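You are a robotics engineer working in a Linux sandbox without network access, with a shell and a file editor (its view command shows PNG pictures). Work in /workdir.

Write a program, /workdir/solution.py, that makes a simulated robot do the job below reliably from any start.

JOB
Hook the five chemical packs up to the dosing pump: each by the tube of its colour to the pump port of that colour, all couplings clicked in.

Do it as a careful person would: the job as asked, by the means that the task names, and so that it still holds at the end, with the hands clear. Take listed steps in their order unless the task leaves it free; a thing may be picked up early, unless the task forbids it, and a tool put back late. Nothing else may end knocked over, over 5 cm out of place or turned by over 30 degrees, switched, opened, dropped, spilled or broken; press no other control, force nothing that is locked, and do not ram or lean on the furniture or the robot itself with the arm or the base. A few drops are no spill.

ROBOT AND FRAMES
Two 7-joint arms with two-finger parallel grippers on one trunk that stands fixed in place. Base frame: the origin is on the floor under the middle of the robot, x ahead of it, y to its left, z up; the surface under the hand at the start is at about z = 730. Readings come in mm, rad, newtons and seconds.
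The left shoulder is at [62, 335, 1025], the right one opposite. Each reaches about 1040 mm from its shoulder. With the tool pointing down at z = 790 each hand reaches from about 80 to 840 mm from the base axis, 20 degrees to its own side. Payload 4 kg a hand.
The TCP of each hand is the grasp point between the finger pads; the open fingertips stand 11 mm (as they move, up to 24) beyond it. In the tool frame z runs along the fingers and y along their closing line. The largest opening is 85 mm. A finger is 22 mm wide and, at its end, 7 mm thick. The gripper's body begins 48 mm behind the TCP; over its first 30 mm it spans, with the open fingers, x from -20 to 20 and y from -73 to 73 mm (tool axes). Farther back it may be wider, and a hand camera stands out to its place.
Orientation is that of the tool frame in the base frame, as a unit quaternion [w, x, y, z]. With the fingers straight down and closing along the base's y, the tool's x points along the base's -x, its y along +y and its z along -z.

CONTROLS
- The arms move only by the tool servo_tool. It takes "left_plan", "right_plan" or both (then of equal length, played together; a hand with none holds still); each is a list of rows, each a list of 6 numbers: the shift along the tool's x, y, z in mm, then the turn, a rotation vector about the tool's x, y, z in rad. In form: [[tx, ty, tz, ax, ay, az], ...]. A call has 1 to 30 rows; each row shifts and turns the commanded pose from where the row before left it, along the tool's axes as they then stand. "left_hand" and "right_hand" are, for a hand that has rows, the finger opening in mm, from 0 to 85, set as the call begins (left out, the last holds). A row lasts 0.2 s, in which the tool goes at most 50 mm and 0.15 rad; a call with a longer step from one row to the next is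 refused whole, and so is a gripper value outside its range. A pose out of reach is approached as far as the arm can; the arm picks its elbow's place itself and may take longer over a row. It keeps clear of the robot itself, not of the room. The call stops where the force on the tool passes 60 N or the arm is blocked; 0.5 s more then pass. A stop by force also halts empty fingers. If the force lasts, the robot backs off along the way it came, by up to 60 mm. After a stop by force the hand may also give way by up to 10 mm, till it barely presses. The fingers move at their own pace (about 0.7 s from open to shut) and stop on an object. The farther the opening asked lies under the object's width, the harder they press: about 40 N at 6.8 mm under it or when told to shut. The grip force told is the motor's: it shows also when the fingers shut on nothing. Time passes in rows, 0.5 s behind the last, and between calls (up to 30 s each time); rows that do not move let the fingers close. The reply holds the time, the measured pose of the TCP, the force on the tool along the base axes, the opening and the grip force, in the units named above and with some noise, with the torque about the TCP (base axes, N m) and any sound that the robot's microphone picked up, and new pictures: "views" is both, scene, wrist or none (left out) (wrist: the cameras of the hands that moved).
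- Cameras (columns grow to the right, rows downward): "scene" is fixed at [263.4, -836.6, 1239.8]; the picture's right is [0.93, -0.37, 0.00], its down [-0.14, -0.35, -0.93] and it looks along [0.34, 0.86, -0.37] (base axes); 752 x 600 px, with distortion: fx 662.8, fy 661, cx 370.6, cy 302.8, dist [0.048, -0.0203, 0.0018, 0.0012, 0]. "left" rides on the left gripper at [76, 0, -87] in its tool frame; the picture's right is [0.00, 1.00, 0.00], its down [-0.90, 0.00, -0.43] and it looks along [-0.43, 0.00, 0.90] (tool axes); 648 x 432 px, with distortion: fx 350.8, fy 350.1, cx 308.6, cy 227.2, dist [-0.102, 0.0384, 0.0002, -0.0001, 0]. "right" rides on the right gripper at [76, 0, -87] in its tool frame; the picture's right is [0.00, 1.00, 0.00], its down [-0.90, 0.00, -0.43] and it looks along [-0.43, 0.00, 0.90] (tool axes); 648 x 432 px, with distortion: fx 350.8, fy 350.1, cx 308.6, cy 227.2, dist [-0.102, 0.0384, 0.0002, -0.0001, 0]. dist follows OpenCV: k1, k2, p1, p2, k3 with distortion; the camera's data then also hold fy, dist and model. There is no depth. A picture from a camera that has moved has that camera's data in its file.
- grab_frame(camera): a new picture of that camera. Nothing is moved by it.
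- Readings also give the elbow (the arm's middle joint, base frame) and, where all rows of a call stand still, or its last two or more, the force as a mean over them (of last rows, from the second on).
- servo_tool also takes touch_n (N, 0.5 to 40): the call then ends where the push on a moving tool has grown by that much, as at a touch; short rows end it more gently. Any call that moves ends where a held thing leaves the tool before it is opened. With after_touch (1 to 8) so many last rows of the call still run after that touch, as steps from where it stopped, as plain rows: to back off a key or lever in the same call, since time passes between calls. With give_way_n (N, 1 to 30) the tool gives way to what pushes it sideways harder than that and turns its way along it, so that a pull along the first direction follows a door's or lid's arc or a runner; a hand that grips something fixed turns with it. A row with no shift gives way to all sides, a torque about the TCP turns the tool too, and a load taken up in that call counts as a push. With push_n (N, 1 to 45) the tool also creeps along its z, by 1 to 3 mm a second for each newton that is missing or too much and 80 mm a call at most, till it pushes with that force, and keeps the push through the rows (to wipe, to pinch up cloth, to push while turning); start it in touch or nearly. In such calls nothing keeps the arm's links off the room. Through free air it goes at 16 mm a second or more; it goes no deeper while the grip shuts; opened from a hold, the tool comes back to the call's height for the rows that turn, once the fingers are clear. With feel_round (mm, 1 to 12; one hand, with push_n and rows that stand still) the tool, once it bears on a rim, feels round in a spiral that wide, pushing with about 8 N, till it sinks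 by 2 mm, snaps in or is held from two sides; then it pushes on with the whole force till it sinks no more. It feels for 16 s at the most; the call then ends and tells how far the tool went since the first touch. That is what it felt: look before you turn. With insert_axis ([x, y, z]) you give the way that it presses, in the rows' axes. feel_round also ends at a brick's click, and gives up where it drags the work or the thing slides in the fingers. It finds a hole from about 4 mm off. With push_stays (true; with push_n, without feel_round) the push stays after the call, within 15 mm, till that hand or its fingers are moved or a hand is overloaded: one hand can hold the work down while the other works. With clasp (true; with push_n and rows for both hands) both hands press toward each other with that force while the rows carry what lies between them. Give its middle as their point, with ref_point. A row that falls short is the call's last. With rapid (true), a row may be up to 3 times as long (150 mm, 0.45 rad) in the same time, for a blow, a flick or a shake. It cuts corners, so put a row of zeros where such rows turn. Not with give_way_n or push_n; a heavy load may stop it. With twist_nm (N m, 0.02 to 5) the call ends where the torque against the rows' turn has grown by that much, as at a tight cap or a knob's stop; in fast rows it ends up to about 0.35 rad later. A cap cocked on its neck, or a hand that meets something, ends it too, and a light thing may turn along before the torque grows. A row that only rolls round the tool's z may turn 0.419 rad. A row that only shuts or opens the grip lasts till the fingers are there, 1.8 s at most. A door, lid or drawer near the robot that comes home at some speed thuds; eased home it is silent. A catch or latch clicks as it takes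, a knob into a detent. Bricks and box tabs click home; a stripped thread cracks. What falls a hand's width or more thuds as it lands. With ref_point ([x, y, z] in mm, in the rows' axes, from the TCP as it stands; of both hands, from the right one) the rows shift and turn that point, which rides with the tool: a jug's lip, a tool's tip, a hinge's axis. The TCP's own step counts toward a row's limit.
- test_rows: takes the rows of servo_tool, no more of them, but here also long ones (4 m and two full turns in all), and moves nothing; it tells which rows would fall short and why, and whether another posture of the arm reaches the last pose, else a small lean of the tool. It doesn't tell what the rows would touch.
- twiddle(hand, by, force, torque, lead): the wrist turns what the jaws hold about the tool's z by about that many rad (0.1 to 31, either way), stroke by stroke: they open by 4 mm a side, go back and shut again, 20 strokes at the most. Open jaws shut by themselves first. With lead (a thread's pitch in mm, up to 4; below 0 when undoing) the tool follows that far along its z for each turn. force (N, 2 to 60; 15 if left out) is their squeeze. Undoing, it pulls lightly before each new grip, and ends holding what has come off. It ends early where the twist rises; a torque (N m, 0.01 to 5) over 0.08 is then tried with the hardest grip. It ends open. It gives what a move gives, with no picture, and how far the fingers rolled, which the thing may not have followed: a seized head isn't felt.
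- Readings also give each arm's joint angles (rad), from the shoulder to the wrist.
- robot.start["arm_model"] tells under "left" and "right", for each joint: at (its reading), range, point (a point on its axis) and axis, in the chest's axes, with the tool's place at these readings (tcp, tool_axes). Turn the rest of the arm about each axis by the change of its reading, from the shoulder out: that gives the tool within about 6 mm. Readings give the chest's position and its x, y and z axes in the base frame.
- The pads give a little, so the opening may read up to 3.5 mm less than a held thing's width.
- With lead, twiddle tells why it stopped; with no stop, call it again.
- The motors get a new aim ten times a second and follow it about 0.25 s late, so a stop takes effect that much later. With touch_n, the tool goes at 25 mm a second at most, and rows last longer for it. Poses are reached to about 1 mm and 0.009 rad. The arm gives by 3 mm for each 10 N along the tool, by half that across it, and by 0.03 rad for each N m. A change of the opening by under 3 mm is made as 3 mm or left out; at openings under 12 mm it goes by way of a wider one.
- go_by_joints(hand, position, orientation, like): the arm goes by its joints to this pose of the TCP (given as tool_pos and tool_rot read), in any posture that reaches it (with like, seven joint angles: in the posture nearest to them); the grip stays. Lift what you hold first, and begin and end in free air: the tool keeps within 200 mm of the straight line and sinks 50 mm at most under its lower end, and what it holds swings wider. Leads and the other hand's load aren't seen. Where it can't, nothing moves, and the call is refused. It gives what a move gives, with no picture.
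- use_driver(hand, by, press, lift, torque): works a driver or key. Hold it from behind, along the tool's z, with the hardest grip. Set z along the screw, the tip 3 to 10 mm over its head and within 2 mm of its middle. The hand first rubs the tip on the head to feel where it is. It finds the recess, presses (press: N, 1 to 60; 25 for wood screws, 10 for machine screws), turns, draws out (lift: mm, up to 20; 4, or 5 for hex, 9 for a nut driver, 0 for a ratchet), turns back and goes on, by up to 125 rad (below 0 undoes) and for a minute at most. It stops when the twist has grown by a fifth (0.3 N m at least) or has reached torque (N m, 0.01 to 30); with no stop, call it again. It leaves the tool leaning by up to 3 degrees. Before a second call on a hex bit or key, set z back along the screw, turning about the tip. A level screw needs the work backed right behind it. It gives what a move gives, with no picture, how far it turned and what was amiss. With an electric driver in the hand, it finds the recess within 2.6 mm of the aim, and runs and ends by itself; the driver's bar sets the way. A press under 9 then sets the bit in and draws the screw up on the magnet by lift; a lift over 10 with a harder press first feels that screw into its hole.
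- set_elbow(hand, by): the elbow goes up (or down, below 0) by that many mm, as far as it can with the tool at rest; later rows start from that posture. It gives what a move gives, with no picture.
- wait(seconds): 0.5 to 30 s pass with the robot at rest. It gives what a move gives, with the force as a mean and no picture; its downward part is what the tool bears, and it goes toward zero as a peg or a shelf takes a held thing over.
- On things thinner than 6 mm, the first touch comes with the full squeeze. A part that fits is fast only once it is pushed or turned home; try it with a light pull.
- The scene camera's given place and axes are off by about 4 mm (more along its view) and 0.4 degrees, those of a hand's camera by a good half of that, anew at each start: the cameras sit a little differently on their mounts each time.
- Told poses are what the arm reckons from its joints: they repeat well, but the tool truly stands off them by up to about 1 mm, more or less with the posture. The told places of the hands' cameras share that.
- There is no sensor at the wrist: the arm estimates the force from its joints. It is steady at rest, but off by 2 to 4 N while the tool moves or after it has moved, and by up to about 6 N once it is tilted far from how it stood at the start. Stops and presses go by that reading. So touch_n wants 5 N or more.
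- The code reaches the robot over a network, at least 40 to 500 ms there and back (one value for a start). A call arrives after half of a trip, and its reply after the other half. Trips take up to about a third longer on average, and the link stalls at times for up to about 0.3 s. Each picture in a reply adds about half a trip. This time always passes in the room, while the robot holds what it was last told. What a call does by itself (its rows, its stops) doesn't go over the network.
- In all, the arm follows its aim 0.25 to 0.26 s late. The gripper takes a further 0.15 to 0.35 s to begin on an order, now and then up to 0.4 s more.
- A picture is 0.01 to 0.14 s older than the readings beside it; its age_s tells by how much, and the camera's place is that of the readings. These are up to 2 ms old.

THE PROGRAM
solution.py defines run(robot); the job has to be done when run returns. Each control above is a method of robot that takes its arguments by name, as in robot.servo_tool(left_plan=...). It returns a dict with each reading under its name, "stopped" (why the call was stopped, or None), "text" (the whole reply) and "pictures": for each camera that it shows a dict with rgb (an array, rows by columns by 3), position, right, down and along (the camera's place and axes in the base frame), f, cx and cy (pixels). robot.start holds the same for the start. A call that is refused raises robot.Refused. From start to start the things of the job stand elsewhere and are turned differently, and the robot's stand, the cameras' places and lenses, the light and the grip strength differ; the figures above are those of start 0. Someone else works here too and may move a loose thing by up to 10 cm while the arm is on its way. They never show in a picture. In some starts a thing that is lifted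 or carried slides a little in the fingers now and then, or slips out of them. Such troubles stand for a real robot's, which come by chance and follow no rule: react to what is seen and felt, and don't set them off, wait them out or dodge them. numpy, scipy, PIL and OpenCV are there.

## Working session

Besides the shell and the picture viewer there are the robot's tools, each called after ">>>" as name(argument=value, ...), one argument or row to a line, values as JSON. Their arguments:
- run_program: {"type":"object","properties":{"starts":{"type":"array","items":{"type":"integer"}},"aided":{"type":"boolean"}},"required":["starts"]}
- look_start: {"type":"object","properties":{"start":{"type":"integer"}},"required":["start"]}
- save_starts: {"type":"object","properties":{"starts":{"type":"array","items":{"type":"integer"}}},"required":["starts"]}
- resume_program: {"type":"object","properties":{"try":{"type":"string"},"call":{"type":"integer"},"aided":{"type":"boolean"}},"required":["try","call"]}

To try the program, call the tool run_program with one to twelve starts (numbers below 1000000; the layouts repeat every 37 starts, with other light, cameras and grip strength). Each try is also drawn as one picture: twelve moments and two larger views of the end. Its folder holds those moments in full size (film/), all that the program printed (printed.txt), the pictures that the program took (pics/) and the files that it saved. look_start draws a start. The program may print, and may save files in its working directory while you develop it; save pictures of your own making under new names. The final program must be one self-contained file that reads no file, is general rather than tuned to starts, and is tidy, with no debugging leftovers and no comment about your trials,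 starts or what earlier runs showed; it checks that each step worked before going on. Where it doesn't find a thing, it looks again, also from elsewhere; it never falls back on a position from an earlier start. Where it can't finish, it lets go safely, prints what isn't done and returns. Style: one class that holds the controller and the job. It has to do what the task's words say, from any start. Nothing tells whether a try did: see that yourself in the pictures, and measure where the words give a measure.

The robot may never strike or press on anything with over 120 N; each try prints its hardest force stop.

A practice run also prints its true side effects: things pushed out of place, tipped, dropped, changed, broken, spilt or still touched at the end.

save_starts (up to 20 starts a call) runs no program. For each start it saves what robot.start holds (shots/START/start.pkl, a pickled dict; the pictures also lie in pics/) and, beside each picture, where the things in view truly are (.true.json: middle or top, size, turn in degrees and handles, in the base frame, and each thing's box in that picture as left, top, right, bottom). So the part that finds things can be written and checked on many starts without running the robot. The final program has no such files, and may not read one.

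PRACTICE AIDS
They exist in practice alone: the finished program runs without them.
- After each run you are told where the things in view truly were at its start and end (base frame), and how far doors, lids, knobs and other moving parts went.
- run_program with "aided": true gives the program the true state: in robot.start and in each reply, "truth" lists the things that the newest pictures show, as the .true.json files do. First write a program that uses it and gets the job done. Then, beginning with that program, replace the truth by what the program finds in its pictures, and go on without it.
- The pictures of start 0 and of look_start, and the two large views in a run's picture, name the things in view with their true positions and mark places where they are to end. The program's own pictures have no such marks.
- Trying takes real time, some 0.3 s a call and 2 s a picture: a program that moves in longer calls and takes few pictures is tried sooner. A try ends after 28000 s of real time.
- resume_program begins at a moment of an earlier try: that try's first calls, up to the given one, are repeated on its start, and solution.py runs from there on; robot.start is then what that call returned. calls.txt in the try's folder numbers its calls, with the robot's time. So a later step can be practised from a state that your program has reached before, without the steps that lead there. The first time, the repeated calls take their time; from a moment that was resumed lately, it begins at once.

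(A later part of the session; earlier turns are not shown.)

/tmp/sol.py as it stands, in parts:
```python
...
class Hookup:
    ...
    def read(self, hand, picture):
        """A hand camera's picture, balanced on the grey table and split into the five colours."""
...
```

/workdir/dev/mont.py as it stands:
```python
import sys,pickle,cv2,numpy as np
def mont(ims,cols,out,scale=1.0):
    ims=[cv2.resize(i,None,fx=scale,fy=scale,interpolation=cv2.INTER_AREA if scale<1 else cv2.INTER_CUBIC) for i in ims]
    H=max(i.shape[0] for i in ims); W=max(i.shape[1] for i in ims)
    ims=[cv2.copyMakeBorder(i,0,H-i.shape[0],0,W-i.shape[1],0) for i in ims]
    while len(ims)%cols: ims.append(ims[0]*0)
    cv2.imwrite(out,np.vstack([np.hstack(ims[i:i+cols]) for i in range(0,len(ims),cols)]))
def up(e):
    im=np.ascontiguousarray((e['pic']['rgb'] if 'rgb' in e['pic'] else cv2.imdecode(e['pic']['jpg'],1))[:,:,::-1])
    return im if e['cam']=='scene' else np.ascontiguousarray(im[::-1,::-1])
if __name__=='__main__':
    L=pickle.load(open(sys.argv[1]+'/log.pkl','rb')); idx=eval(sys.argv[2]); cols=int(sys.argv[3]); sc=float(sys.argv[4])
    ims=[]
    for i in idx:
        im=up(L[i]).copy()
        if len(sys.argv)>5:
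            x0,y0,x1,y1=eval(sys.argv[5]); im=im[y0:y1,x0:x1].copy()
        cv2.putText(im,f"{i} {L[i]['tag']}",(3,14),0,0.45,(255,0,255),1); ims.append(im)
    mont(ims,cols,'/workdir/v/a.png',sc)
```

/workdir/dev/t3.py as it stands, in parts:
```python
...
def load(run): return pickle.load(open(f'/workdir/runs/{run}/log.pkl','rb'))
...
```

```bash
cd /workdir && sed -n 301,600p dev/p3_job.py; cat dev/p9_debug.py
```

```text
        self.rest(OTHER[hand])
        self.move(hand, [backed(start, 120.0)], opening=44.0)
        self.move(hand, [start], 20.0)
        self.feel(hand, [end], SHOVE, 2.5)
        pos, _ = self.pose(hand)
        for port in ports:
            port.pos, port.distance = np.r_[(pos + corner)[0], port.pos[1:]], np.inf
        self.move(hand, [backed((pos - 8.0 * heading(self.yaw), axes), distance) for distance in (0.0, 120.0)], 30.0)

    def straighten(self, leeway=18.0):
        """Squares up the boxes that stand out of the row. Tells whether there were any."""
        out = {self.ports_of(key)[0] for key, port in self.ports.items() if port.pos[0] < self.row()[0] - leeway}
        for key in sorted(out, key=lambda key: (self.ports[key].pos[1] > 0, self.ports[key].pos[0])):
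            self.square_up(key)
        return bool(out)

    def reach_down(self, hand, pose, leeway):
        """Lowers the open fingers to a pose, or to just above what stops them within some leeway."""
        self.move(hand, [backed(pose, 24.0)], 15.0)
        if self.feel(hand, [pose], 6.0, 4.0):
            pos, axes = self.pose(hand)
            if pos[2] - pose[0][2] > leeway:
                raise Setback("something is under the fingers")
            self.move(hand, [(pos + 1.0 * UP, axes)])

    def take(self, hold):
        """Closes the fingers on a coupling or its tube, and notes how the coupling lies in the hand."""
        hand, coupling, pose = hold.hand, hold.coupling, hold.pose
        self.move(hand, [backed(pose, 110.0), backed(pose, 40.0)], 30.0, hold.opening)
        if hold.tilt:
            coupling = self.fit_closely([coupling.view, self.look(hand)], coupling)
            hold.point, hold.yaw = coupling.centre - hold.length * heading(coupling.yaw, coupling.pitch), coupling.yaw
            pose = self.finger_pose(hold.point, hold.yaw, np.clip(TILT + coupling.pitch, *TILT_RANGE))
        if hold.kind == "tube":
            self.reach_down(hand, (pose[0] - 1.5 * UP, pose[1]), 4.5)
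        else:
            self.reach_down(hand, pose, 7.0)
        self.holding, hold.coupling = hold, coupling
        self.set_fingers(hand, 0.0)
        self.check_grip()
        pos, axes = self.pose(hand)
        hold.centre = (coupling.centre - pos) @ axes * (1, 0, 1)
        hold.lean = math.asin(-axes[2, 0]) - coupling.pitch
        if self.crowded():
            self.tow([backed((pos, axes), 25.0)])
            if self.crowded():
                self.put_down()
                raise Setback("another tube is between the fingers")

    def crowded(self):
        """Whether another tube shows between the shut fingers."""
        hold = self.holding
        view = self.look(hold.hand)
        between = patch(range(-10, 15, 2), (-0.4 * hold.width, 0, 0.4 * hold.width)) @ view.tool.T[:2]
        pixels = project(view, view.tcp + between + 19.0 * view.tool[:, 2])
        return sample(view.tinted - view.tints[hold.key[0]], pixels).mean() > 0.15

    def check_grip(self):
        hold = self.holding
        if not -3.5 < self.width(hold.hand) - hold.width < 1.5:
            raise Setback("the fingers do not hold what they should")

    def tow(self, way):
        """Moves what the hand holds, gently. If a pull on it lasts, it is put down there and then."""
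        hand = self.holding.hand
        for pose in way:
            if all(self.feel(hand, [pose], TAUT, 10.0) for _ in range(2)):
                self.put_down()
                raise Setback("the tube is caught")
            self.check_grip()
            if np.linalg.norm(self.pose(hand)[0] - pose[0]) > 15:
                raise Setback("the arm fell short")

    def lift(self):
        """The way up from the table or a port to the lane in front of the boxes."""
        hold = self.holding
        pos, axes = self.pose(hold.hand)
        way = []
        if hold.kind == "tube" and pos[2] < PORT_HEIGHT:
            pos = pos + 15.0 * UP + 40.0 * unit((hold.point - hold.coupling.centre) * (1, 1, 0))
            way.append((pos, axes))
        return way + [(self.in_lane(pos, max(pos[2], CARRY_HEIGHT)), axes)]

    def in_lane(self, pos, height):
        face = min(self.row()[0], self.ports[self.holding.key].pos[0])
        return np.array([min(pos[0], face - LANE), pos[1], height])

    def hang(self, landing, home):
        """Lifts a loose tube clear of the others, lets its free end down and lays it in a bow toward a place."""
        hold = self.holding
        hand, (pos, axes) = hold.hand, self.pose(hold.hand)
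        edge = self.in_lane(self.ports[hold.key].pos, 0.0)[0]
        way = [(np.array([min(pos[0], edge), pos[1], pos[2] + 40.0]), axes)]
        inward = SIDES[hand] * max(0.0, SIDES[hand] * pos[1] - HANG_ASIDE)
        way += [self.poised(hand, np.array([edge + 25.0, pos[1] - share * inward, height]))
                for share, height in zip((0.5, 1.0, 1.0, 1.0), np.linspace(CARRY_HEIGHT, HANG_HEIGHT + HANG_RISE, 4))]
        way += [self.poised(hand, (way[-1][0] + landing[0]) / 2), landing]
        if self.plugged:
            self.tow(way)
        else:
            self.move(hand, way, 20.0)
        self.move(hand, [landing] * 10)
        self.check_grip()
        start, end = landing[0] - HANG_CLEAR * UP, self.in_lane(home, CARRY_HEIGHT)
        bow = [start + (end - start) * (share, share ** 2, share) - (400.0 * share * (1 - share), 0.0, 0.0)
               for share in np.arange(8) / 8]
        self.move(hand, [self.poised(hand, pos) for pos in bow] + [(end, attitude(0.0, hold.tilt))], 18.0)
        self.check_grip()

    def carry(self, goal):
        """Lifts what the hand holds and brings it over the other tubes to a pose."""
        hold, way = self.holding, self.lift()
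        start = way[-1][0]
        end = self.in_lane(goal[0], start[2])
        arc = (start + end) / 2 + min(120.0, 0.5 * abs(end[1] - start[1])) * UP, attitude(0.0, hold.tilt)
        if abs(end[1] - start[1]) > 100.0 and self.reaches(hold.hand, arc):
            way.append(arc)
        self.tow(way + [(end, goal[1]), goal])

    def lay_down(self, pose):
        hand = self.holding.hand
        self.carry(backed(pose, 35.0))
        self.feel(hand, [pose], 6.0, 4.0)
        self.let_go()

    def put_down(self):
        """Lowers what the hand holds where it is, which eases any pull on the tube, and lets go."""
        hold = self.holding
        pos, axes = self.pose(hold.hand)
        if pos[2] > CARRY_HEIGHT + 10.0:
            self.servo(hold.hand, self.rows(hold.hand, [(self.in_lane(pos, CARRY_HEIGHT), attitude(0.0, hold.tilt))], 25.0))
            pos, axes = self.pose(hold.hand)
        if self.width(hold.hand) > 2.0:
            self.feel(hold.hand, [(np.r_[pos[:2], TABLE + 30.0], axes)], 6.0, 5.0)
            hold.coupling.centre = pos * (1, 1, 0) + axes @ hold.centre * (1, 1, 0) + LYING * UP
        self.let_go()

    def let_go(self):
        """Opens the fingers a little, and wider once they are clear of the neighbours."""
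        hold, self.holding = self.holding, None
        self.set_fingers(hold.hand, max(hold.width, self.width(hold.hand)) + 11.0)
        self.move(hold.hand, [backed(self.pose(hold.hand), 26.0)], 15.0)
        self.set_fingers(hold.hand, 48.0)
        self.withdraw(hold.hand)

    def facing(self, key, gap, aside=0.0, above=0.0):
        """The tool's pose that points the held coupling at a port, with its body a gap away from it."""
        axes = attitude(self.yaw, np.clip(self.holding.lean, TILT_RANGE[0], LEAN_RANGE[1]))
        centre = self.ports[key].pos + turn("z", self.yaw) @ (-NOSE - gap, aside, above)
        return centre - axes @ self.holding.centre, axes

    def sight_port(self, key):
        """Carries the held coupling near to a port. Gives a picture that shows both."""
        hand = self.holding.hand
        side = math.copysign(1.0, self.pose(hand)[0][1] - self.ports[key].pos[1])
        for gap, aside, above in PORT_VIEWS:
            pose = self.facing(key, gap, side * aside, above)
            if self.reaches(hand, pose):
                self.carry(pose)
                view = self.look(hand)
                if key in self.find_ports(view):
                    return view
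        raise Setback("the port is not to be seen")

    def line_up(self, key):
        """Points the held coupling at a port from close by. Tells whether the hole shows between the fingers."""
        hand = self.holding.hand
        self.move(hand, [self.facing(key, 56.0, 0.0, 40.0), self.facing(key, 56.0), self.facing(key, 38.0)], 15.0)
        self.check_grip()
        return self.find_hole(self.look(hand), self.ports[key])

    def push_home(self, key):
        """Pushes the held coupling in. Tells whether it has clicked or else holds fast; if not, it is drawn back."""
        hand = self.holding.hand
        for gap in (25.0, 15.0):
            self.move(hand, [self.facing(key, gap)], 5.0)
        clicks = self.heard.count("snap")
        self.feel(hand, [self.facing(key, -30.0)], PUSH)
        return (self.heard.count("snap") > clicks
                or all(self.feel(hand, [self.facing(key, 25.0)], TAUT, 3.0) for _ in range(2)))

    def plug(self, key):
        hold = self.holding
        for again in range(3):
            hold.lean, centre = self.gauge(self.sight_port(key), hold)
            if not LEAN_RANGE[0] < hold.lean < LEAN_RANGE[1]:
                raise Setback("the coupling has turned in the fingers")
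            if again:
                hold.centre = centre
            if self.line_up(key) and self.push_home(key):
                self.plugged.add(key)
                self.let_go()
                return
        raise Setback("the coupling does not go in")

    # ------------------------------------------------------------------ the job

    def advance(self, plan):
        """Plugs one coupling in, or lays it down in a better place."""
        hand, hold = plan.hand, plan
        self.rest(OTHER[hand])
        try:
            hold = self.best_hold(hand, self.look_closer(plan), plan.key) or plan
            if hold is plan or hold.cost > plan.cost + 6.0 and not self.tried_on(plan.coupling):
                raise Setback("the coupling is harder to get at than it seemed")
            hold.bend = plan.bend
            spot = None if hold.direct else self.free_spot(hold)
            home = spot[0] if spot else self.ports[hold.key].pos - (60.0, 0.0, 0.0)
            loose = len(self.open_ports(hold.key[0])) > 1
            far = hold.direct or np.linalg.norm(home - hold.pose[0]) > 150.0
            landing = self.landing(hold, home) if loose and far and hold.kind != "tube" else None
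            self.take(hold)
            if landing:
                self.hang(landing, home)
            if spot:
                self.lay_down(spot)
            else:
                self.plug(hold.key)
        except Setback:
            self.tried.append(hold)
            self.recover(hand)
            raise

    def recover(self, hand):
        """Lays down whatever the hand still holds and takes it clear."""
        hold = self.holding
        if hold and self.pose(hand)[0][2] > PORT_HEIGHT and self.width(hand) > 2.0:
            try:
                self.lay_down(self.free_spot(hold))
            except Setback:
                if self.holding:
                    self.put_down()
        if self.holding:
            self.let_go()
        self.withdraw(hand)

    def missing(self):
        return [key for key in itertools.product(HUES, BOXES) if key not in self.plugged]

    def prepare(self):
        """Finds the ports, and sets the boxes square against the rail so that they can take a push."""
        for hand in SIDES:
            self.calibrate(hand)
            self.rest(hand)
        if len(self.ports) < len(HUES) * len(BOXES):
            self.inspect()
        if len(self.ports) < len(HUES):
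            raise Setback("the row of ports is not to be seen")
        self.straighten(-100.0)
        self.yaw = row_heading([port.pos for port in self.ports.values()])

    def step(self, shift):
        """Takes the job one move further. Tells whether it is done."""
        if not self.missing() or "pop" in self.heard or not self.ports.keys() >= set(self.missing()):
            self.heard = ""
            self.inspect()
            self.straighten()
        if not self.missing():
            return True
        loose = self.survey(shift)
        if self.straighten():
            loose = self.survey(shift)
        self.advance(self.choose(loose))
        return False

    def work(self):
        for hand in SIDES:
            self.find_ports(self.read(hand, self.state["pictures"][hand]))
        self.rest_both()
        prepared, setbacks = False, 0
        for _ in range(MOST_STEPS):
            try:
                if not prepared:
                    self.prepare()
                    prepared = True
                if self.step(SURVEY_SHIFTS[setbacks % len(SURVEY_SHIFTS)]):
                    break
                setbacks = 0
            except Setback as setback:
                print("Trying again:", setback)
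                self.rest_both()
                setbacks += 1
                if setbacks > 8:
                    break
        self.rest_both()
        for colour, kind in self.missing():
            print(f"Not done: the {colour} tube is not plugged into the {kind}.")


def run(robot):
    Hookup(robot).work()


import pickle, time, traceback
np.set_printoptions(precision=1, suppress=True, linewidth=200)
class Dbg(Hookup):
    def __init__(s, r):
        super().__init__(r); s.log=[]; s.shots=[]; s.js=[]; s.tag=''; s.n=0; s.t0=time.time()
        for name in ('servo_tool','grab_frame','go_by_joints','set_elbow','wait'):
            pass
    def say(s,*a): print(f"[{s.state['time_s']:.0f}s p{len(s.log)}]",*a)
    def look(s, hand):
        import inspect
        o=s.robot.grab_frame(camera=hand); p=o['pictures'][hand]
        s.log.append(dict(cam=hand,tag=inspect.stack()[1].function,pic={**{k:v for k,v in p.items() if k!='rgb'},'jpg':cv2.imencode('.png',p['rgb'])[1]},
            st={k:v for k,v in s.state.items() if k not in('pictures','truth','text')},truth=o.get('truth'),mount=dict(s.mount),
            ports={k:Record(**vars(v)) for k,v in s.ports.items()},plugged=set(s.plugged),
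            hold={k:(v if k!='coupling' else {a:b for a,b in vars(v).items() if a!='view'}) for k,v in vars(s.holding).items()} if s.holding else None))
        return s.read(hand,p)
    def servo(s,hand,rows,opening=None,**k):
        r=super().servo(hand,rows,opening,**k)
        F=np.array(s.state[hand+'_contact_force']); s.js.append((s.state['time_s'],hand,s.state[hand+'_joint angles'],s.pose(hand)[0],F))
        if (r and 'as much as was asked' not in r) or s.state.get('heard','snap')!='snap' or (np.linalg.norm(F)>7 and not k): s.say('   servo',hand,r,s.state.get('heard'),'F',F,'w',s.width(hand),s.pose(hand)[0])
        return r
    def feel(s,hand,goal,force,step=2.0):
        r=super().feel(hand,goal,force,step)
        if force>25: s.post.append((s.pose(hand)[0]+s.pose(hand)[1]@s.holding.centre))
        elif r and force!=SHOVE: s.say('   touch',force,'short',s.pose(hand)[0]-goal[-1][0],'F',s.state[hand+'_contact_force'])
        return r
    def calibrate(s,hand):
        super().calibrate(hand); s.say('mount',hand,s.mount[hand][:3],np.degrees(s.mount[hand][3:])*10,len(s.ports))
    def survey(s,shift):
        L=super().survey(shift); s.say('loose',' '.join(f"{c.colour[0]}({c.centre[0]:.0f},{c.centre[1]:.0f},{math.degrees(c.yaw):.0f})" for c in L),'missing',len(s.missing())); return L
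    def advance(s,hold):
        s.say('ADV',hold.hand,hold.key,hold.kind,hold.coupling.centre,f'cost {hold.cost:.1f} real {time.time()-s.t0:.0f}s'); super().advance(hold)
    def scene(s,tag):
        o=s.robot.grab_frame(camera='scene'); p=o['pictures']['scene']
        s.shots.append(dict(cam='scene',tag=f'p{len(s.log)} '+tag,pic={'jpg':cv2.imencode('.jpg',p['rgb'])[1]},truth=o.get('truth')))
    def hang(s,landing,home):
        h=s.holding; s.say(f'  hang bend {h.bend} side {np.sign(h.spot[1]-home[1])} yaw {math.degrees(math.atan2(landing[1][1,2],landing[1][0,2])):.0f} tilt {math.degrees(math.acos(-landing[1][2,2])):.0f} spot',h.spot); super().hang(landing,home)
    def move(s,hand,way,*a,**k):
        top=len(way)==10 and way[0] is way[1]
        try: super().move(hand,way,*a,**k)
        except Setback:
            s.say('   SHORT',hand,way[-1][0],s.pose(hand)[0],np.array(s.state[hand+'_joint angles']),[l for l in s.state['text'].split('\n') if 'short' in l]); raise
        if top: s.scene('hang')
    def check_grip(s):
        try: super().check_grip()
        except Setback: s.say('   grip',s.width(s.holding.hand),s.pose(s.holding.hand)[0]); s.scene('grip'); raise
    def put_down(s):
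        s.scene('caught'); super().put_down()
    def order_costs(s,loose):
        r=super().order_costs(loose); cs=list(r)
        s.say('  order',' '.join(f'{k[0]}{v:.0f}' for k,v in r.items()),'under',' '.join(f'{a[0]}<{b[0]}{s.lies_under(a,b):.1f}' for a in cs for b in cs if a!=b and s.lies_under(a,b)>0)); return r
    def push_home(s,key):
        p0=s.ports[key].pos; s.post=[]
        r=super().push_home(key)
        s.say('  PUSH (%d)'%(1 if r else 2),r,'end',*[np.round(p-p0+(NOSE,0,0)).astype(int) for p in s.post]); return r
    def gauge(s,view,h):
        l,c=super().gauge(view,h); s.say(f'  lean {math.degrees(l-h.lean):+.0f}',f's{np.linalg.norm(c-h.centre)*np.sign((h.centre-c)[0]):.1f}'); return l,c
    def square_up(s,key):
        p=s.ports[key].pos; super().square_up(key); s.say('  SQUARE',key[0],key[1],f'{p[0]:.0f}>{s.ports[key].pos[0]:.0f}')
    def prepare(s):
        super().prepare(); s.say('yaw %.2f'%math.degrees(s.yaw))
    def take(s,h):
        s.say(f'  take {h.kind} d{int(h.direct)} t{math.degrees(h.tilt):.0f} yaw{math.degrees(h.yaw):.0f} o{h.opening} cost {h.cost:.1f}',h.point)
        super().take(h); c=h.coupling
        s.say(f'  held w{s.width(h.hand)} lean {math.degrees(h.lean):.1f} pitch {math.degrees(c.pitch):.1f} score {c.score:.2f}',c.centre,h.centre)
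    def find_hole(s,view,port):
        p=port.pos; r=super().find_hole(view,port); s.say('  hole',r,port.pos-p,port.pos); return r
    def rest(s,hand):
        t=s.state['time_s']; super().rest(hand)
        if s.state['time_s']-t>7: s.say('  re-posed',hand)
def run(robot):
    import sys; real=sys.stdout; sys.stdout=open('trace.txt','w',buffering=1)
    j=Dbg(robot)
    try: j.work()
    except Exception: traceback.print_exc(file=__import__('sys').stdout)
    finally:
        j.say('END',len(j.plugged),f'real {time.time()-j.t0:.0f}s'); pickle.dump(j.log,open('log.pkl','wb')); pickle.dump(j.shots,open('shots.pkl','wb')); pickle.dump(j.js,open('js.pkl','wb')); sys.stdout=real; print('plugged',len(j.plugged),'tried',len(j.tried),f'real {time.time()-j.t0:.0f}s')
```

```bash
cd /workdir && grep -h "PUSH" runs/026_start*/trace.txt | sed 's/^\[[^]]*\]//' | awk '{print $2,$3}' | sort | uniq -c; sed -n '/p26\]/,/p89\]/p' runs/026_start30/trace.txt | cut -c1-170 | head -90
```

```text
    120 (1) True
     21 (2) False
[288s p26] loose r(528,105,13) r(544,45,14) y(576,-193,-6) y(576,-256,-1) b(502,270,27) b(531,212,25) p(466,-109,-30) p(470,-12,28) missing 8
[288s p26]   order r27 y41 b33 p34 under 
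[288s p26] ADV left ('red', 'pack') tilted [528.1 105.2 737.6] cost 0.0 real 453s
[297s p27]   take tilted d1 t24 yaw15 o28.0 cost 0.1 [525.  103.4 737.9]
[307s p29]   held w15.0 lean 24.2 pitch 0.0 score 1.36 [528.8 103.8 737.8] [-4.   0.  23.6]
[307s p29]   hang bend -1.0 side -1.0 yaw 0 tilt 48 spot [547.3 139.  737.5]
[361s p30]   lean +1 s-0.4
[365s p31]   hole True [ 0.  -0.6  0. ] [638.9 457.6 775. ]
[376s p31]   PUSH (2) False end [-4  3 -4]
[385s p32]   lean -10 s-0.2
[388s p33]   hole True [ 0.  -1.6  0. ] [637.6 455.8 775. ]
[398s p33]   PUSH (2) False end [-4  4 -1]
[421s p35]   lean +2 s-0.5
[425s p36]   hole True [ 0.  -1.2  0. ] [638.4 456.6 775. ]
[432s p36]   PUSH (1) True end [ 0  3 -2]
[446s p38] loose r(496,158,-67) y(576,-193,-5) y(577,-257,-1) b(532,212,24) b(503,269,27) p(466,-109,-31) p(470,-12,28) missing 7
[446s p38]   order r27 y43 b44 p37 under b<r1.7
[446s p38] ADV left ('red', 'pump') tilted [495.8 158.  737.5] cost 0.3 real 800s
[456s p39]   take tilted d1 t24 yaw-68 o24.0 cost 0.8 [493.7 162.2 738.6]
[468s p41]   held w15.0 lean 24.4 pitch -12.5 score 1.31 [492.1 159.  740.6] [-4.5  0.  19.6]
[478s p42]   lean -6 s-0.8
[482s p43]   hole True [ 0.  -1.8  0. ] [636.  146.6 775. ]
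[492s p43]   PUSH (2) False end [-6  1  0]
[514s p45]   lean -1 s-0.6
[518s p46]   hole True [ 0.  -1.6  0. ] [635.6 146.8 775. ]
[527s p46]   PUSH (2) False end [-5  1  0]
[550s p48]   lean +0 s-0.3
[553s p49]   hole True [ 0.  -1.2  0. ] [636.  146.9 775. ]
[563s p49]   PUSH (2) False end [-2  3 -1]
Trying again: the coupling does not go in
[588s p51] loose r(535,130,-48) y(575,-193,-5) y(576,-256,-3) b(502,270,27) b(531,212,24) p(465,-109,-31) p(470,-12,27) missing 7
[588s p51]   order r26 y39 b40 p33 under b<r1.4
[588s p51] ADV left ('red', 'pump') tilted [535.2 129.6 737.8] cost 0.2 real 1103s
[597s p52]   take tilted d1 t24 yaw-50 o28.0 cost 0.2 [533.5 131.1 737.8]
[607s p54]   held w15.3 lean 23.9 pitch -9.2 score 1.34 [534.  128.7 738.9] [-4.4 -0.  20.2]
[617s p55]   lean -2 s-1.3
[621s p56]   hole True [ 0.  -0.5  0. ] [635.2 146.9 775. ]
[631s p56]   PUSH (2) False end [-4  1 -1]
[640s p57]   lean -3 s-1.0
[644s p58]   hole True [ 0.  -0.3  0. ] [635.4 146.9 775. ]
[653s p58]   PUSH (2) False end [-6 -1  0]
[662s p59]   lean +2 s-1.2
[666s p60]   hole True [-0.   0.2  0. ] [635.3 146.9 775. ]
[676s p60]   PUSH (2) False end [-6 -1 -1]
Trying again: the coupling does not go in
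[705s p62] loose r(573,155,-39) y(576,-256,-1) y(575,-192,-3) b(502,269,26) b(530,212,25) p(465,-109,-30) p(469,-12,27) missing 7
[705s p62]   order r27 y29 b44 p40 under b<r0.8
[705s p62] ADV left ('red', 'pump') tilted [573.  154.8 737.6] cost 0.1 real 1424s
[713s p63]   take tilted d1 t24 yaw-39 o28.0 cost 0.1 [570.9 156.7 739.1]
[724s p65]   held w15.0 lean 24.2 pitch -11.9 score 1.30 [572.5 154.6 739.4] [-4.4  0.  19.1]
[734s p66]   lean -7 s-0.7
[738s p67]   hole True [ 0.  -1.4  0. ] [636.1 146.7 775. ]
[747s p67]   PUSH (2) False end [-6  0 -1]
[756s p68]   lean +1 s-1.0
[760s p69]   hole True [ 0.  -1.5  0. ] [636.1 146.6 775. ]
[770s p69]   PUSH (2) False end [-7 -1  0]
[779s p70]   lean -1 s-0.8
[783s p71]   hole True [ 0.  -1.4  0. ] [636.  146.5 775. ]
[792s p71]   PUSH (2) False end [-7  0 -1]
Trying again: the coupling does not go in
[820s p73] loose r(537,111,-61) y(575,-193,-5) y(576,-256,-1) b(502,270,26) b(531,212,24) p(469,-12,27) p(465,-109,-31) missing 7
[820s p73]   order r34 y45 b51 p41 under b<r1.6
[820s p73] ADV left ('red', 'pump') tilted [537.3 110.8 737.5] cost 2.7 real 1751s
[829s p74]   take tilted d1 t24 yaw-57 o28.0 cost 2.7 [534.8 107.7 737.9]
[840s p76]   held w15.3 lean 24.3 pitch -8.6 score 1.36 [534.9 105.1 738.7] [-4.1 -0.  19.5]
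[849s p77]   lean -5 s-1.1
[852s p78]   hole True [ 0.  -0.6  0. ] [635.9 146.7 775. ]
[862s p78]   PUSH (2) False end [-6 -1  0]
[871s p79]   lean +1 s-1.5
[875s p80]   hole True [ 0.  -1.1  0. ] [636.6 146.9 775. ]
[883s p80]   PUSH (1) True end [ 2  3 -1]
[896s p82] loose y(575,-193,-5) y(576,-257,-1) b(502,270,26) b(531,212,22) p(465,-109,-31) p(469,-12,28) missing 6
[896s p82]   order y22 b29 p29 under 
[896s p82] ADV right ('yellow', 'pump') tilted [ 576.2 -256.5  737.9] cost 0.0 real 2024s
[903s p83]   take tilted d1 t24 yaw-2 o28.0 cost 0.0 [ 572.9 -256.1  738. ]
[913s p85]   held w15.0 lean 23.9 pitch 0.0 score 1.33 [ 575.9 -256.2  737.8] [-3.8 -0.  23.8]
[913s p85]   hang bend 1.0 side 1.0 yaw 45 tilt 76 spot [547.2 319.1 737.5]
[985s p86]   lean -3 s-1.0
[988s p87]   hole True [ 0.  -0.2  0. ] [636.5  50.4 775. ]
[996s p87]   PUSH (1) True end [ 1 -1  0]
[1008s p89] loose y(531,326,44) b(502,270,27) b(531,212,25) p(466,-109,-31) p(469,-12,28) missing 5
```

```bash
cd /workdir && cat > /tmp/g.py <<'E'
import pickle,glob,re,sys
import numpy as np
sys.path.insert(0,'.')
for d in sorted(glob.glob('runs/026_start*'))+sorted(glob.glob('runs/024_start*')):
    try: L=pickle.load(open(d+'/log.pkl','rb'))
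    except Exception as e: print(d,e); continue
    f={h:[round(l['st'][h+'_gripper_force']) for l in L if l['hold'] and l['cam']==h and l['hold']['kind']=='tilted'] for h in('left','right')}
    t=open(d+'/trace.txt').read()
    fails={'left':0,'right':0}; ok={'left':0,'right':0}; hand=None
    for line in t.split('\n'):
        m=re.search(r'ADV (\w+)',line)
        if m: hand=m.group(1)
        if 'PUSH (2)' in line: fails[hand]+=1
        if 'PUSH (1)' in line: ok[hand]+=1
    print(d,{h:np.median(v) for h,v in f.items()},fails,ok,re.findall(r'mount \w+ (\[.*?\] \[.*?\])',t))
E
python3 /tmp/g.py
```

```text
runs/026_start24 {'left': np.float64(38.0), 'right': np.float64(38.0)} {'left': 0, 'right': 0} {'left': 3, 'right': 7} ['[ 1.  -0.6 -5.5] [-3.5  0.6 -0.8]', '[-2.9  1.4 -1. ] [-0.2  2.2 -1.4]']
runs/026_start25 {'left': np.float64(31.0), 'right': np.float64(31.0)} {'left': 1, 'right': 0} {'left': 6, 'right': 4} ['[ 1.4 -1.  -2.6] [ 0.9  0.1 -0.8]', '[-0.6  0.4  0.9] [ 0.8 -1.8 -1.6]']
runs/026_start26 {'left': np.float64(38.0), 'right': np.float64(38.0)} {'left': 0, 'right': 0} {'left': 7, 'right': 3} ['[-2.8 -0.7  2.2] [-1.9 -1.2 -0.7]', '[-1.5  2.8  1.1] [ 0.2 -2.1  0.7]']
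runs/026_start27 {'left': np.float64(35.0), 'right': np.float64(35.0)} {'left': 0, 'right': 3} {'left': 4, 'right': 6} ['[-3.6 -0.8  1.6] [ 0.1 -1.3 -0.7]', '[-0.3 -0.   1.7] [ 0.4 -3.2 -0.1]']
runs/026_start28 {'left': np.float64(28.0), 'right': np.float64(28.0)} {'left': 0, 'right': 0} {'left': 5, 'right': 5} ['[-3.2 -0.4 -1.2] [-1.3  0.3  1.1]', '[ 1.8 -1.  -2.7] [-3.6 -1.   0.6]']
runs/026_start29 {'left': np.float64(29.0), 'right': np.float64(29.0)} {'left': 1, 'right': 0} {'left': 5, 'right': 5} ['[-2.4  2.1 -0.4] [-0.3  1.8  1.8]', '[-0.1  0.8  6.5] [-2.6 -1.2 -2.3]']
runs/026_start30 {'left': np.float64(34.0), 'right': np.float64(34.0)} {'left': 15, 'right': 0} {'left': 5, 'right': 5} ['[-2.3 -3.6  1.4] [-8.3  5.3  1.7]', '[-2.  -0.3  2.4] [-0.4 -1.3  0.4]']
runs/026_start31 {'left': np.float64(32.0), 'right': np.float64(32.0)} {'left': 0, 'right': 0} {'left': 4, 'right': 6} ['[-0.2  1.2 -2.1] [0.2 0.4 0.1]', '[-0.5 -2.4  1.7] [-1.4 -0.   0.1]']
runs/026_start32 {'left': np.float64(39.0), 'right': np.float64(39.0)} {'left': 0, 'right': 0} {'left': 5, 'right': 5} ['[-0.3  1.2 -1.8] [0.3 0.5 1.3]', '[ 2.4 -1.4 -1.6] [ 0.1 -2.   0.4]']
runs/026_start33 {'left': np.float64(34.0), 'right': np.float64(34.0)} {'left': 1, 'right': 0} {'left': 3, 'right': 7} ['[ 1.3  0.2 -3.3] [ 0.1 -0.2  0.5]', '[0.7 1.1 0. ] [ 2.1 -1.1  4.1]']
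runs/026_start34 {'left': np.float64(36.0), 'right': np.float64(36.0)} {'left': 0, 'right': 0} {'left': 5, 'right': 5} ['[ 0.6 -0.3 -4. ] [-2.  -1.7 -1.1]', '[-0.3 -2.7  3. ] [-0.9 -2.7  1.6]']
runs/026_start35 {'left': np.float64(30.0), 'right': np.float64(30.0)} {'left': 0, 'right': 0} {'left': 5, 'right': 5} ['[ 1.   0.4 -0.5] [ 1.6 -2.3  0.3]', '[-1.6  2.  -3.7] [ 3.5 -0.5  0.3]']
runs/024_start12 {'left': np.float64(36.0), 'right': np.float64(36.0)} {'left': 0, 'right': 0} {'left': 5, 'right': 5} ['[-1.9 -2.8 -2.6] [-0.2 -1.1  1.5]', '[-2.   0.9 -0.5] [1.  0.6 1.3]']
runs/024_start15 {'left': np.float64(39.0), 'right': np.float64(39.0)} {'left': 0, 'right': 0} {'left': 4, 'right': 6} ['[-1.4 -1.1 -0.4] [1.8 1.5 1. ]', '[-0.7  0.3  2.7] [ 0.5 -3.2  1.3]']
runs/024_start16 {'left': np.float64(41.0), 'right': np.float64(41.0)} {'left': 0, 'right': 0} {'left': 3, 'right': 6} ['[ 1.1 -2.1 -1.2] [ 0.8 -0.1 -1.4]', '[-3.   1.5  6.8] [ 0.7 -4.2  1.4]']
runs/024_start17 {'left': np.float64(39.0), 'right': np.float64(39.0)} {'left': 0, 'right': 1} {'left': 5, 'right': 4} ['[ 0.8 -0.9 -1.8] [ 0.3 -1.1  0.1]', '[-0.2  0.7  2.2] [-0.2 -0.8 -1.3]']
runs/024_start18 {'left': np.float64(34.0), 'right': np.float64(34.0)} {'left': 0, 'right': 0} {'left': 3, 'right': 7} ['[-3.7  0.6  2.2] [1.8 0.8 0.3]', '[ 0.9 -0.4  5.8] [-1.5 -1.5 -0.3]']
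runs/024_start19 {'left': np.float64(40.0), 'right': np.float64(41.0)} {'left': 0, 'right': 0} {'left': 3, 'right': 7} ['[-1.8 -0.1 -0.1] [ 1.6  2.2 -0.4]', '[-0.8  1.6 -0.8] [-1.4 -1.4  0.3]']
runs/024_start20 {'left': np.float64(41.0), 'right': np.float64(41.0)} {'left': 0, 'right': 0} {'left': 6, 'right': 4} ['[ 0.3  2.2 -0.5] [-0.9  1.6  1.9]', '[-0.1  0.7  4.2] [ 0.3 -0.3 -1.3]']
runs/024_start21 {'left': np.float64(33.0), 'right': np.float64(33.0)} {'left': 0, 'right': 1} {'left': 4, 'right': 5} ['[-2.7  3.1 -7.3] [ 0.1 -0.1  0.1]', '[1.9 0.4 0.1] [-0.7  5.3  2.7]']
runs/024_start22 {'left': np.float64(37.0), 'right': np.float64(37.0)} {'left': 0, 'right': 0} {'left': 4, 'right': 6} ['[-3.2 -1.6 -0.2] [-0.9  2.   0.8]', '[ 2.  -6.5 -3.8] [-5.4  1.2 -1.3]']
runs/024_start23 {'left': np.float64(36.0), 'right': np.float64(36.0)} {'left': 1, 'right': 0} {'left': 3, 'right': 6} ['[-3.8 -2.  -3.1] [-3.3 -1.5 -0.7]', '[-1.   3.2  2.4] [-1.5 -1.2  3.2]']
```

```bash
cd /workdir && python3 dev/mont.py runs/026_start30 "[41,42,44,45,47,48,65,66,68,69,78,79]" 4 0.75 && echo ok
```

```text
ok
```

View /workdir/v/a.png

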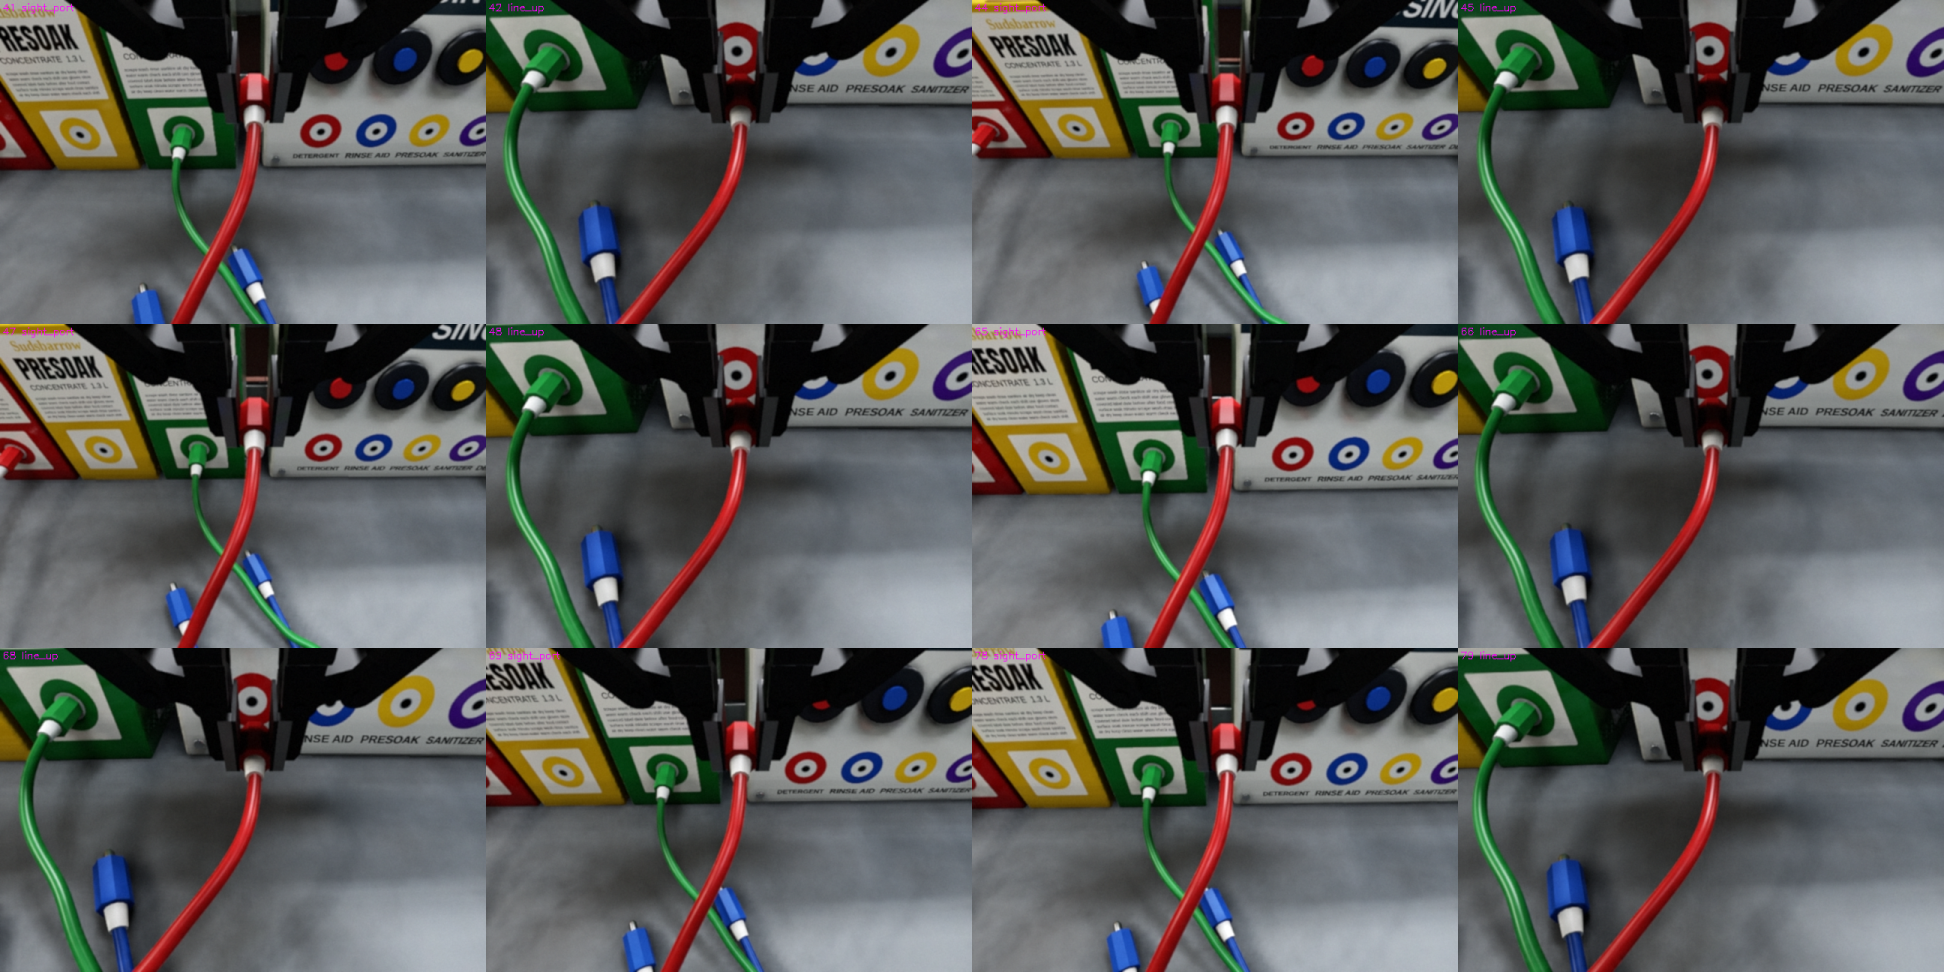

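```bash
cd /workdir && cat dev/t3.py | head -50; python3 - <<'E'
import pickle
L=pickle.load(open('runs/026_start30/log.pkl','rb'))
l=L[42]
print(l['tag'],l['hold'].keys())
for t in l['truth']: print(t)
E
```

```text
import sys,pickle,time; sys.path.insert(0,'/workdir')
from solution import *
def load(run): return pickle.load(open(f'/workdir/runs/{run}/log.pkl','rb'))
def setup(e):
    j=Dbg(Record(start=e['st'])); j.mount=e['mount']; j.ports={k:Record(**vars(v)) for k,v in e['ports'].items()}; j.plugged=set(e['plugged']); return j
def view(j,e):
    j.state=e['st']; return j.read(e['cam'],{**e['pic'],'rgb':cv2.imdecode(e['pic']['jpg'],1)})
def survey(L,i):
    j=setup(L[i]); q=[L[i],L[i+1]]; j.move=lambda *a,**k:None; j.look=lambda h:view(j,q.pop(0))
    return j,j.survey((0,0))
if __name__=='__main__':
    L=load(sys.argv[1])
    for i in eval(sys.argv[2]):
        t=time.time(); j,loose=survey(L,i); t1=time.time(); h=j.choose(loose); t2=time.time()
        print({k:round(v,2) for k,v in j.order_costs(loose).items()},h.hand,h.key,h.kind,h.point,round(h.cost,1),f'{t1-t:.1f}s {t2-t1:.1f}s')
line_up dict_keys(['hand', 'coupling', 'kind', 'point', 'yaw', 'tilt', 'pose', 'length', 'width', 'opening', 'cost', 'key', 'direct', 'bend', 'centre', 'lean'])
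{'name': 'red tube', 'centre': [482.0, 312.0, 753.0], 'corners': [[449.0, 230.0, 749.0], [564.0, 148.0, 776.0], [605.0, 459.0, 774.0], [418.0, 353.0, 735.0]], 'top_z': 776.0}
{'name': 'red coupling', 'centre': [583.0, 148.0, 775.0], 'size': [15.0, 15.0, 44.0], 'yaw': 89.0, 'tilt': 88, 'foot_top_z': [767.0, 784.0]}
{'name': 'yellow tube', 'centre': [430.0, -219.0, 733.0], 'corners': [[322.0, -231.0, 733.0], [556.0, -257.0, 737.0], [555.0, -192.0, 737.0], [333.0, -187.0, 733.0]], 'top_z': 737.0}
{'name': 'yellow coupling', 'centre': [575.0, -193.0, 737.0], 'size': [15.0, 15.0, 44.0], 'yaw': 86.0, 'tilt': 90, 'foot_top_z': [730.0, 745.0]}
{'name': 'yellow coupling', 'centre': [575.0, -257.0, 737.0], 'size': [15.0, 15.0, 44.0], 'yaw': 88.0, 'tilt': 90, 'foot_top_z': [730.0, 745.0]}
{'name': 'green tube', 'centre': [504.0, 109.0, 752.0], 'corners': [[488.0, 199.0, 747.0], [479.0, 29.0, 746.0], [605.0, -50.0, 775.0], [604.0, 269.0, 774.0]], 'top_z': 775.0}
{'name': 'green coupling', 'centre': [624.0, 269.0, 774.0], 'size': [15.0, 15.0, 44.0], 'yaw': 92.0, 'tilt': 92, 'foot_top_z': [766.0, 783.0]}
{'name': 'green coupling', 'centre': [625.0, -50.0, 775.0], 'size': [15.0, 15.0, 44.0], 'yaw': 89.0, 'tilt': 90, 'foot_top_z': [767.0, 783.0]}
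{'name': 'blue tube', 'centre': [387.0, 180.0, 733.0], 'corners': [[287.0, 162.0, 733.0], [307.0, 111.0, 733.0], [513.0, 207.0, 737.0], [485.0, 263.0, 737.0]], 'top_z': 737.0}
{'name': 'blue coupling', 'centre': [503.0, 272.0, 737.0], 'size': [15.0, 15.0, 44.0], 'yaw': 117.0, 'tilt': 90, 'foot_top_z': [730.0, 745.0]}
{'name': 'blue coupling', 'centre': [531.0, 215.0, 737.0], 'size': [15.0, 15.0, 44.0], 'yaw': 116.0, 'tilt': 90, 'foot_top_z': [730.0, 745.0]}
{'name': 'purple tube', 'centre': [335.0, -57.0, 735.0], 'corners': [[230.0, -72.0, 731.0], [448.0, -100.0, 737.0], [451.0, -22.0, 737.0], [229.0, -38.0, 731.0]], 'top_z': 740.0}
{'name': 'purple coupling', 'centre': [469.0, -13.0, 738.0], 'size': [15.0, 15.0, 44.0], 'yaw': -63.0, 'tilt': 95, 'foot_top_z': [729.0, 748.0]}
{'name': 'purple coupling', 'centre': [465.0, -110.0, 737.0], 'size': [15.0, 15.0, 44.0], 'yaw': -120.0, 'tilt': 90, 'foot_top_z': [730.0, 745.0]}
{'name': 'dosing pump', 'centre': [689.0, 50.0, 815.0], 'size': [300.0, 119.0, 170.0], 'yaw': -90.0, 'tilt': 0, 'foot_top_z': [730.0, 900.0]}
{'name': 'delimer pack', 'centre': [693.0, 270.0, 810.0], 'size': [88.0, 112.0, 160.0], 'yaw': -90.0, 'tilt': 0, 'foot_top_z': [730.0, 890.0]}
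```

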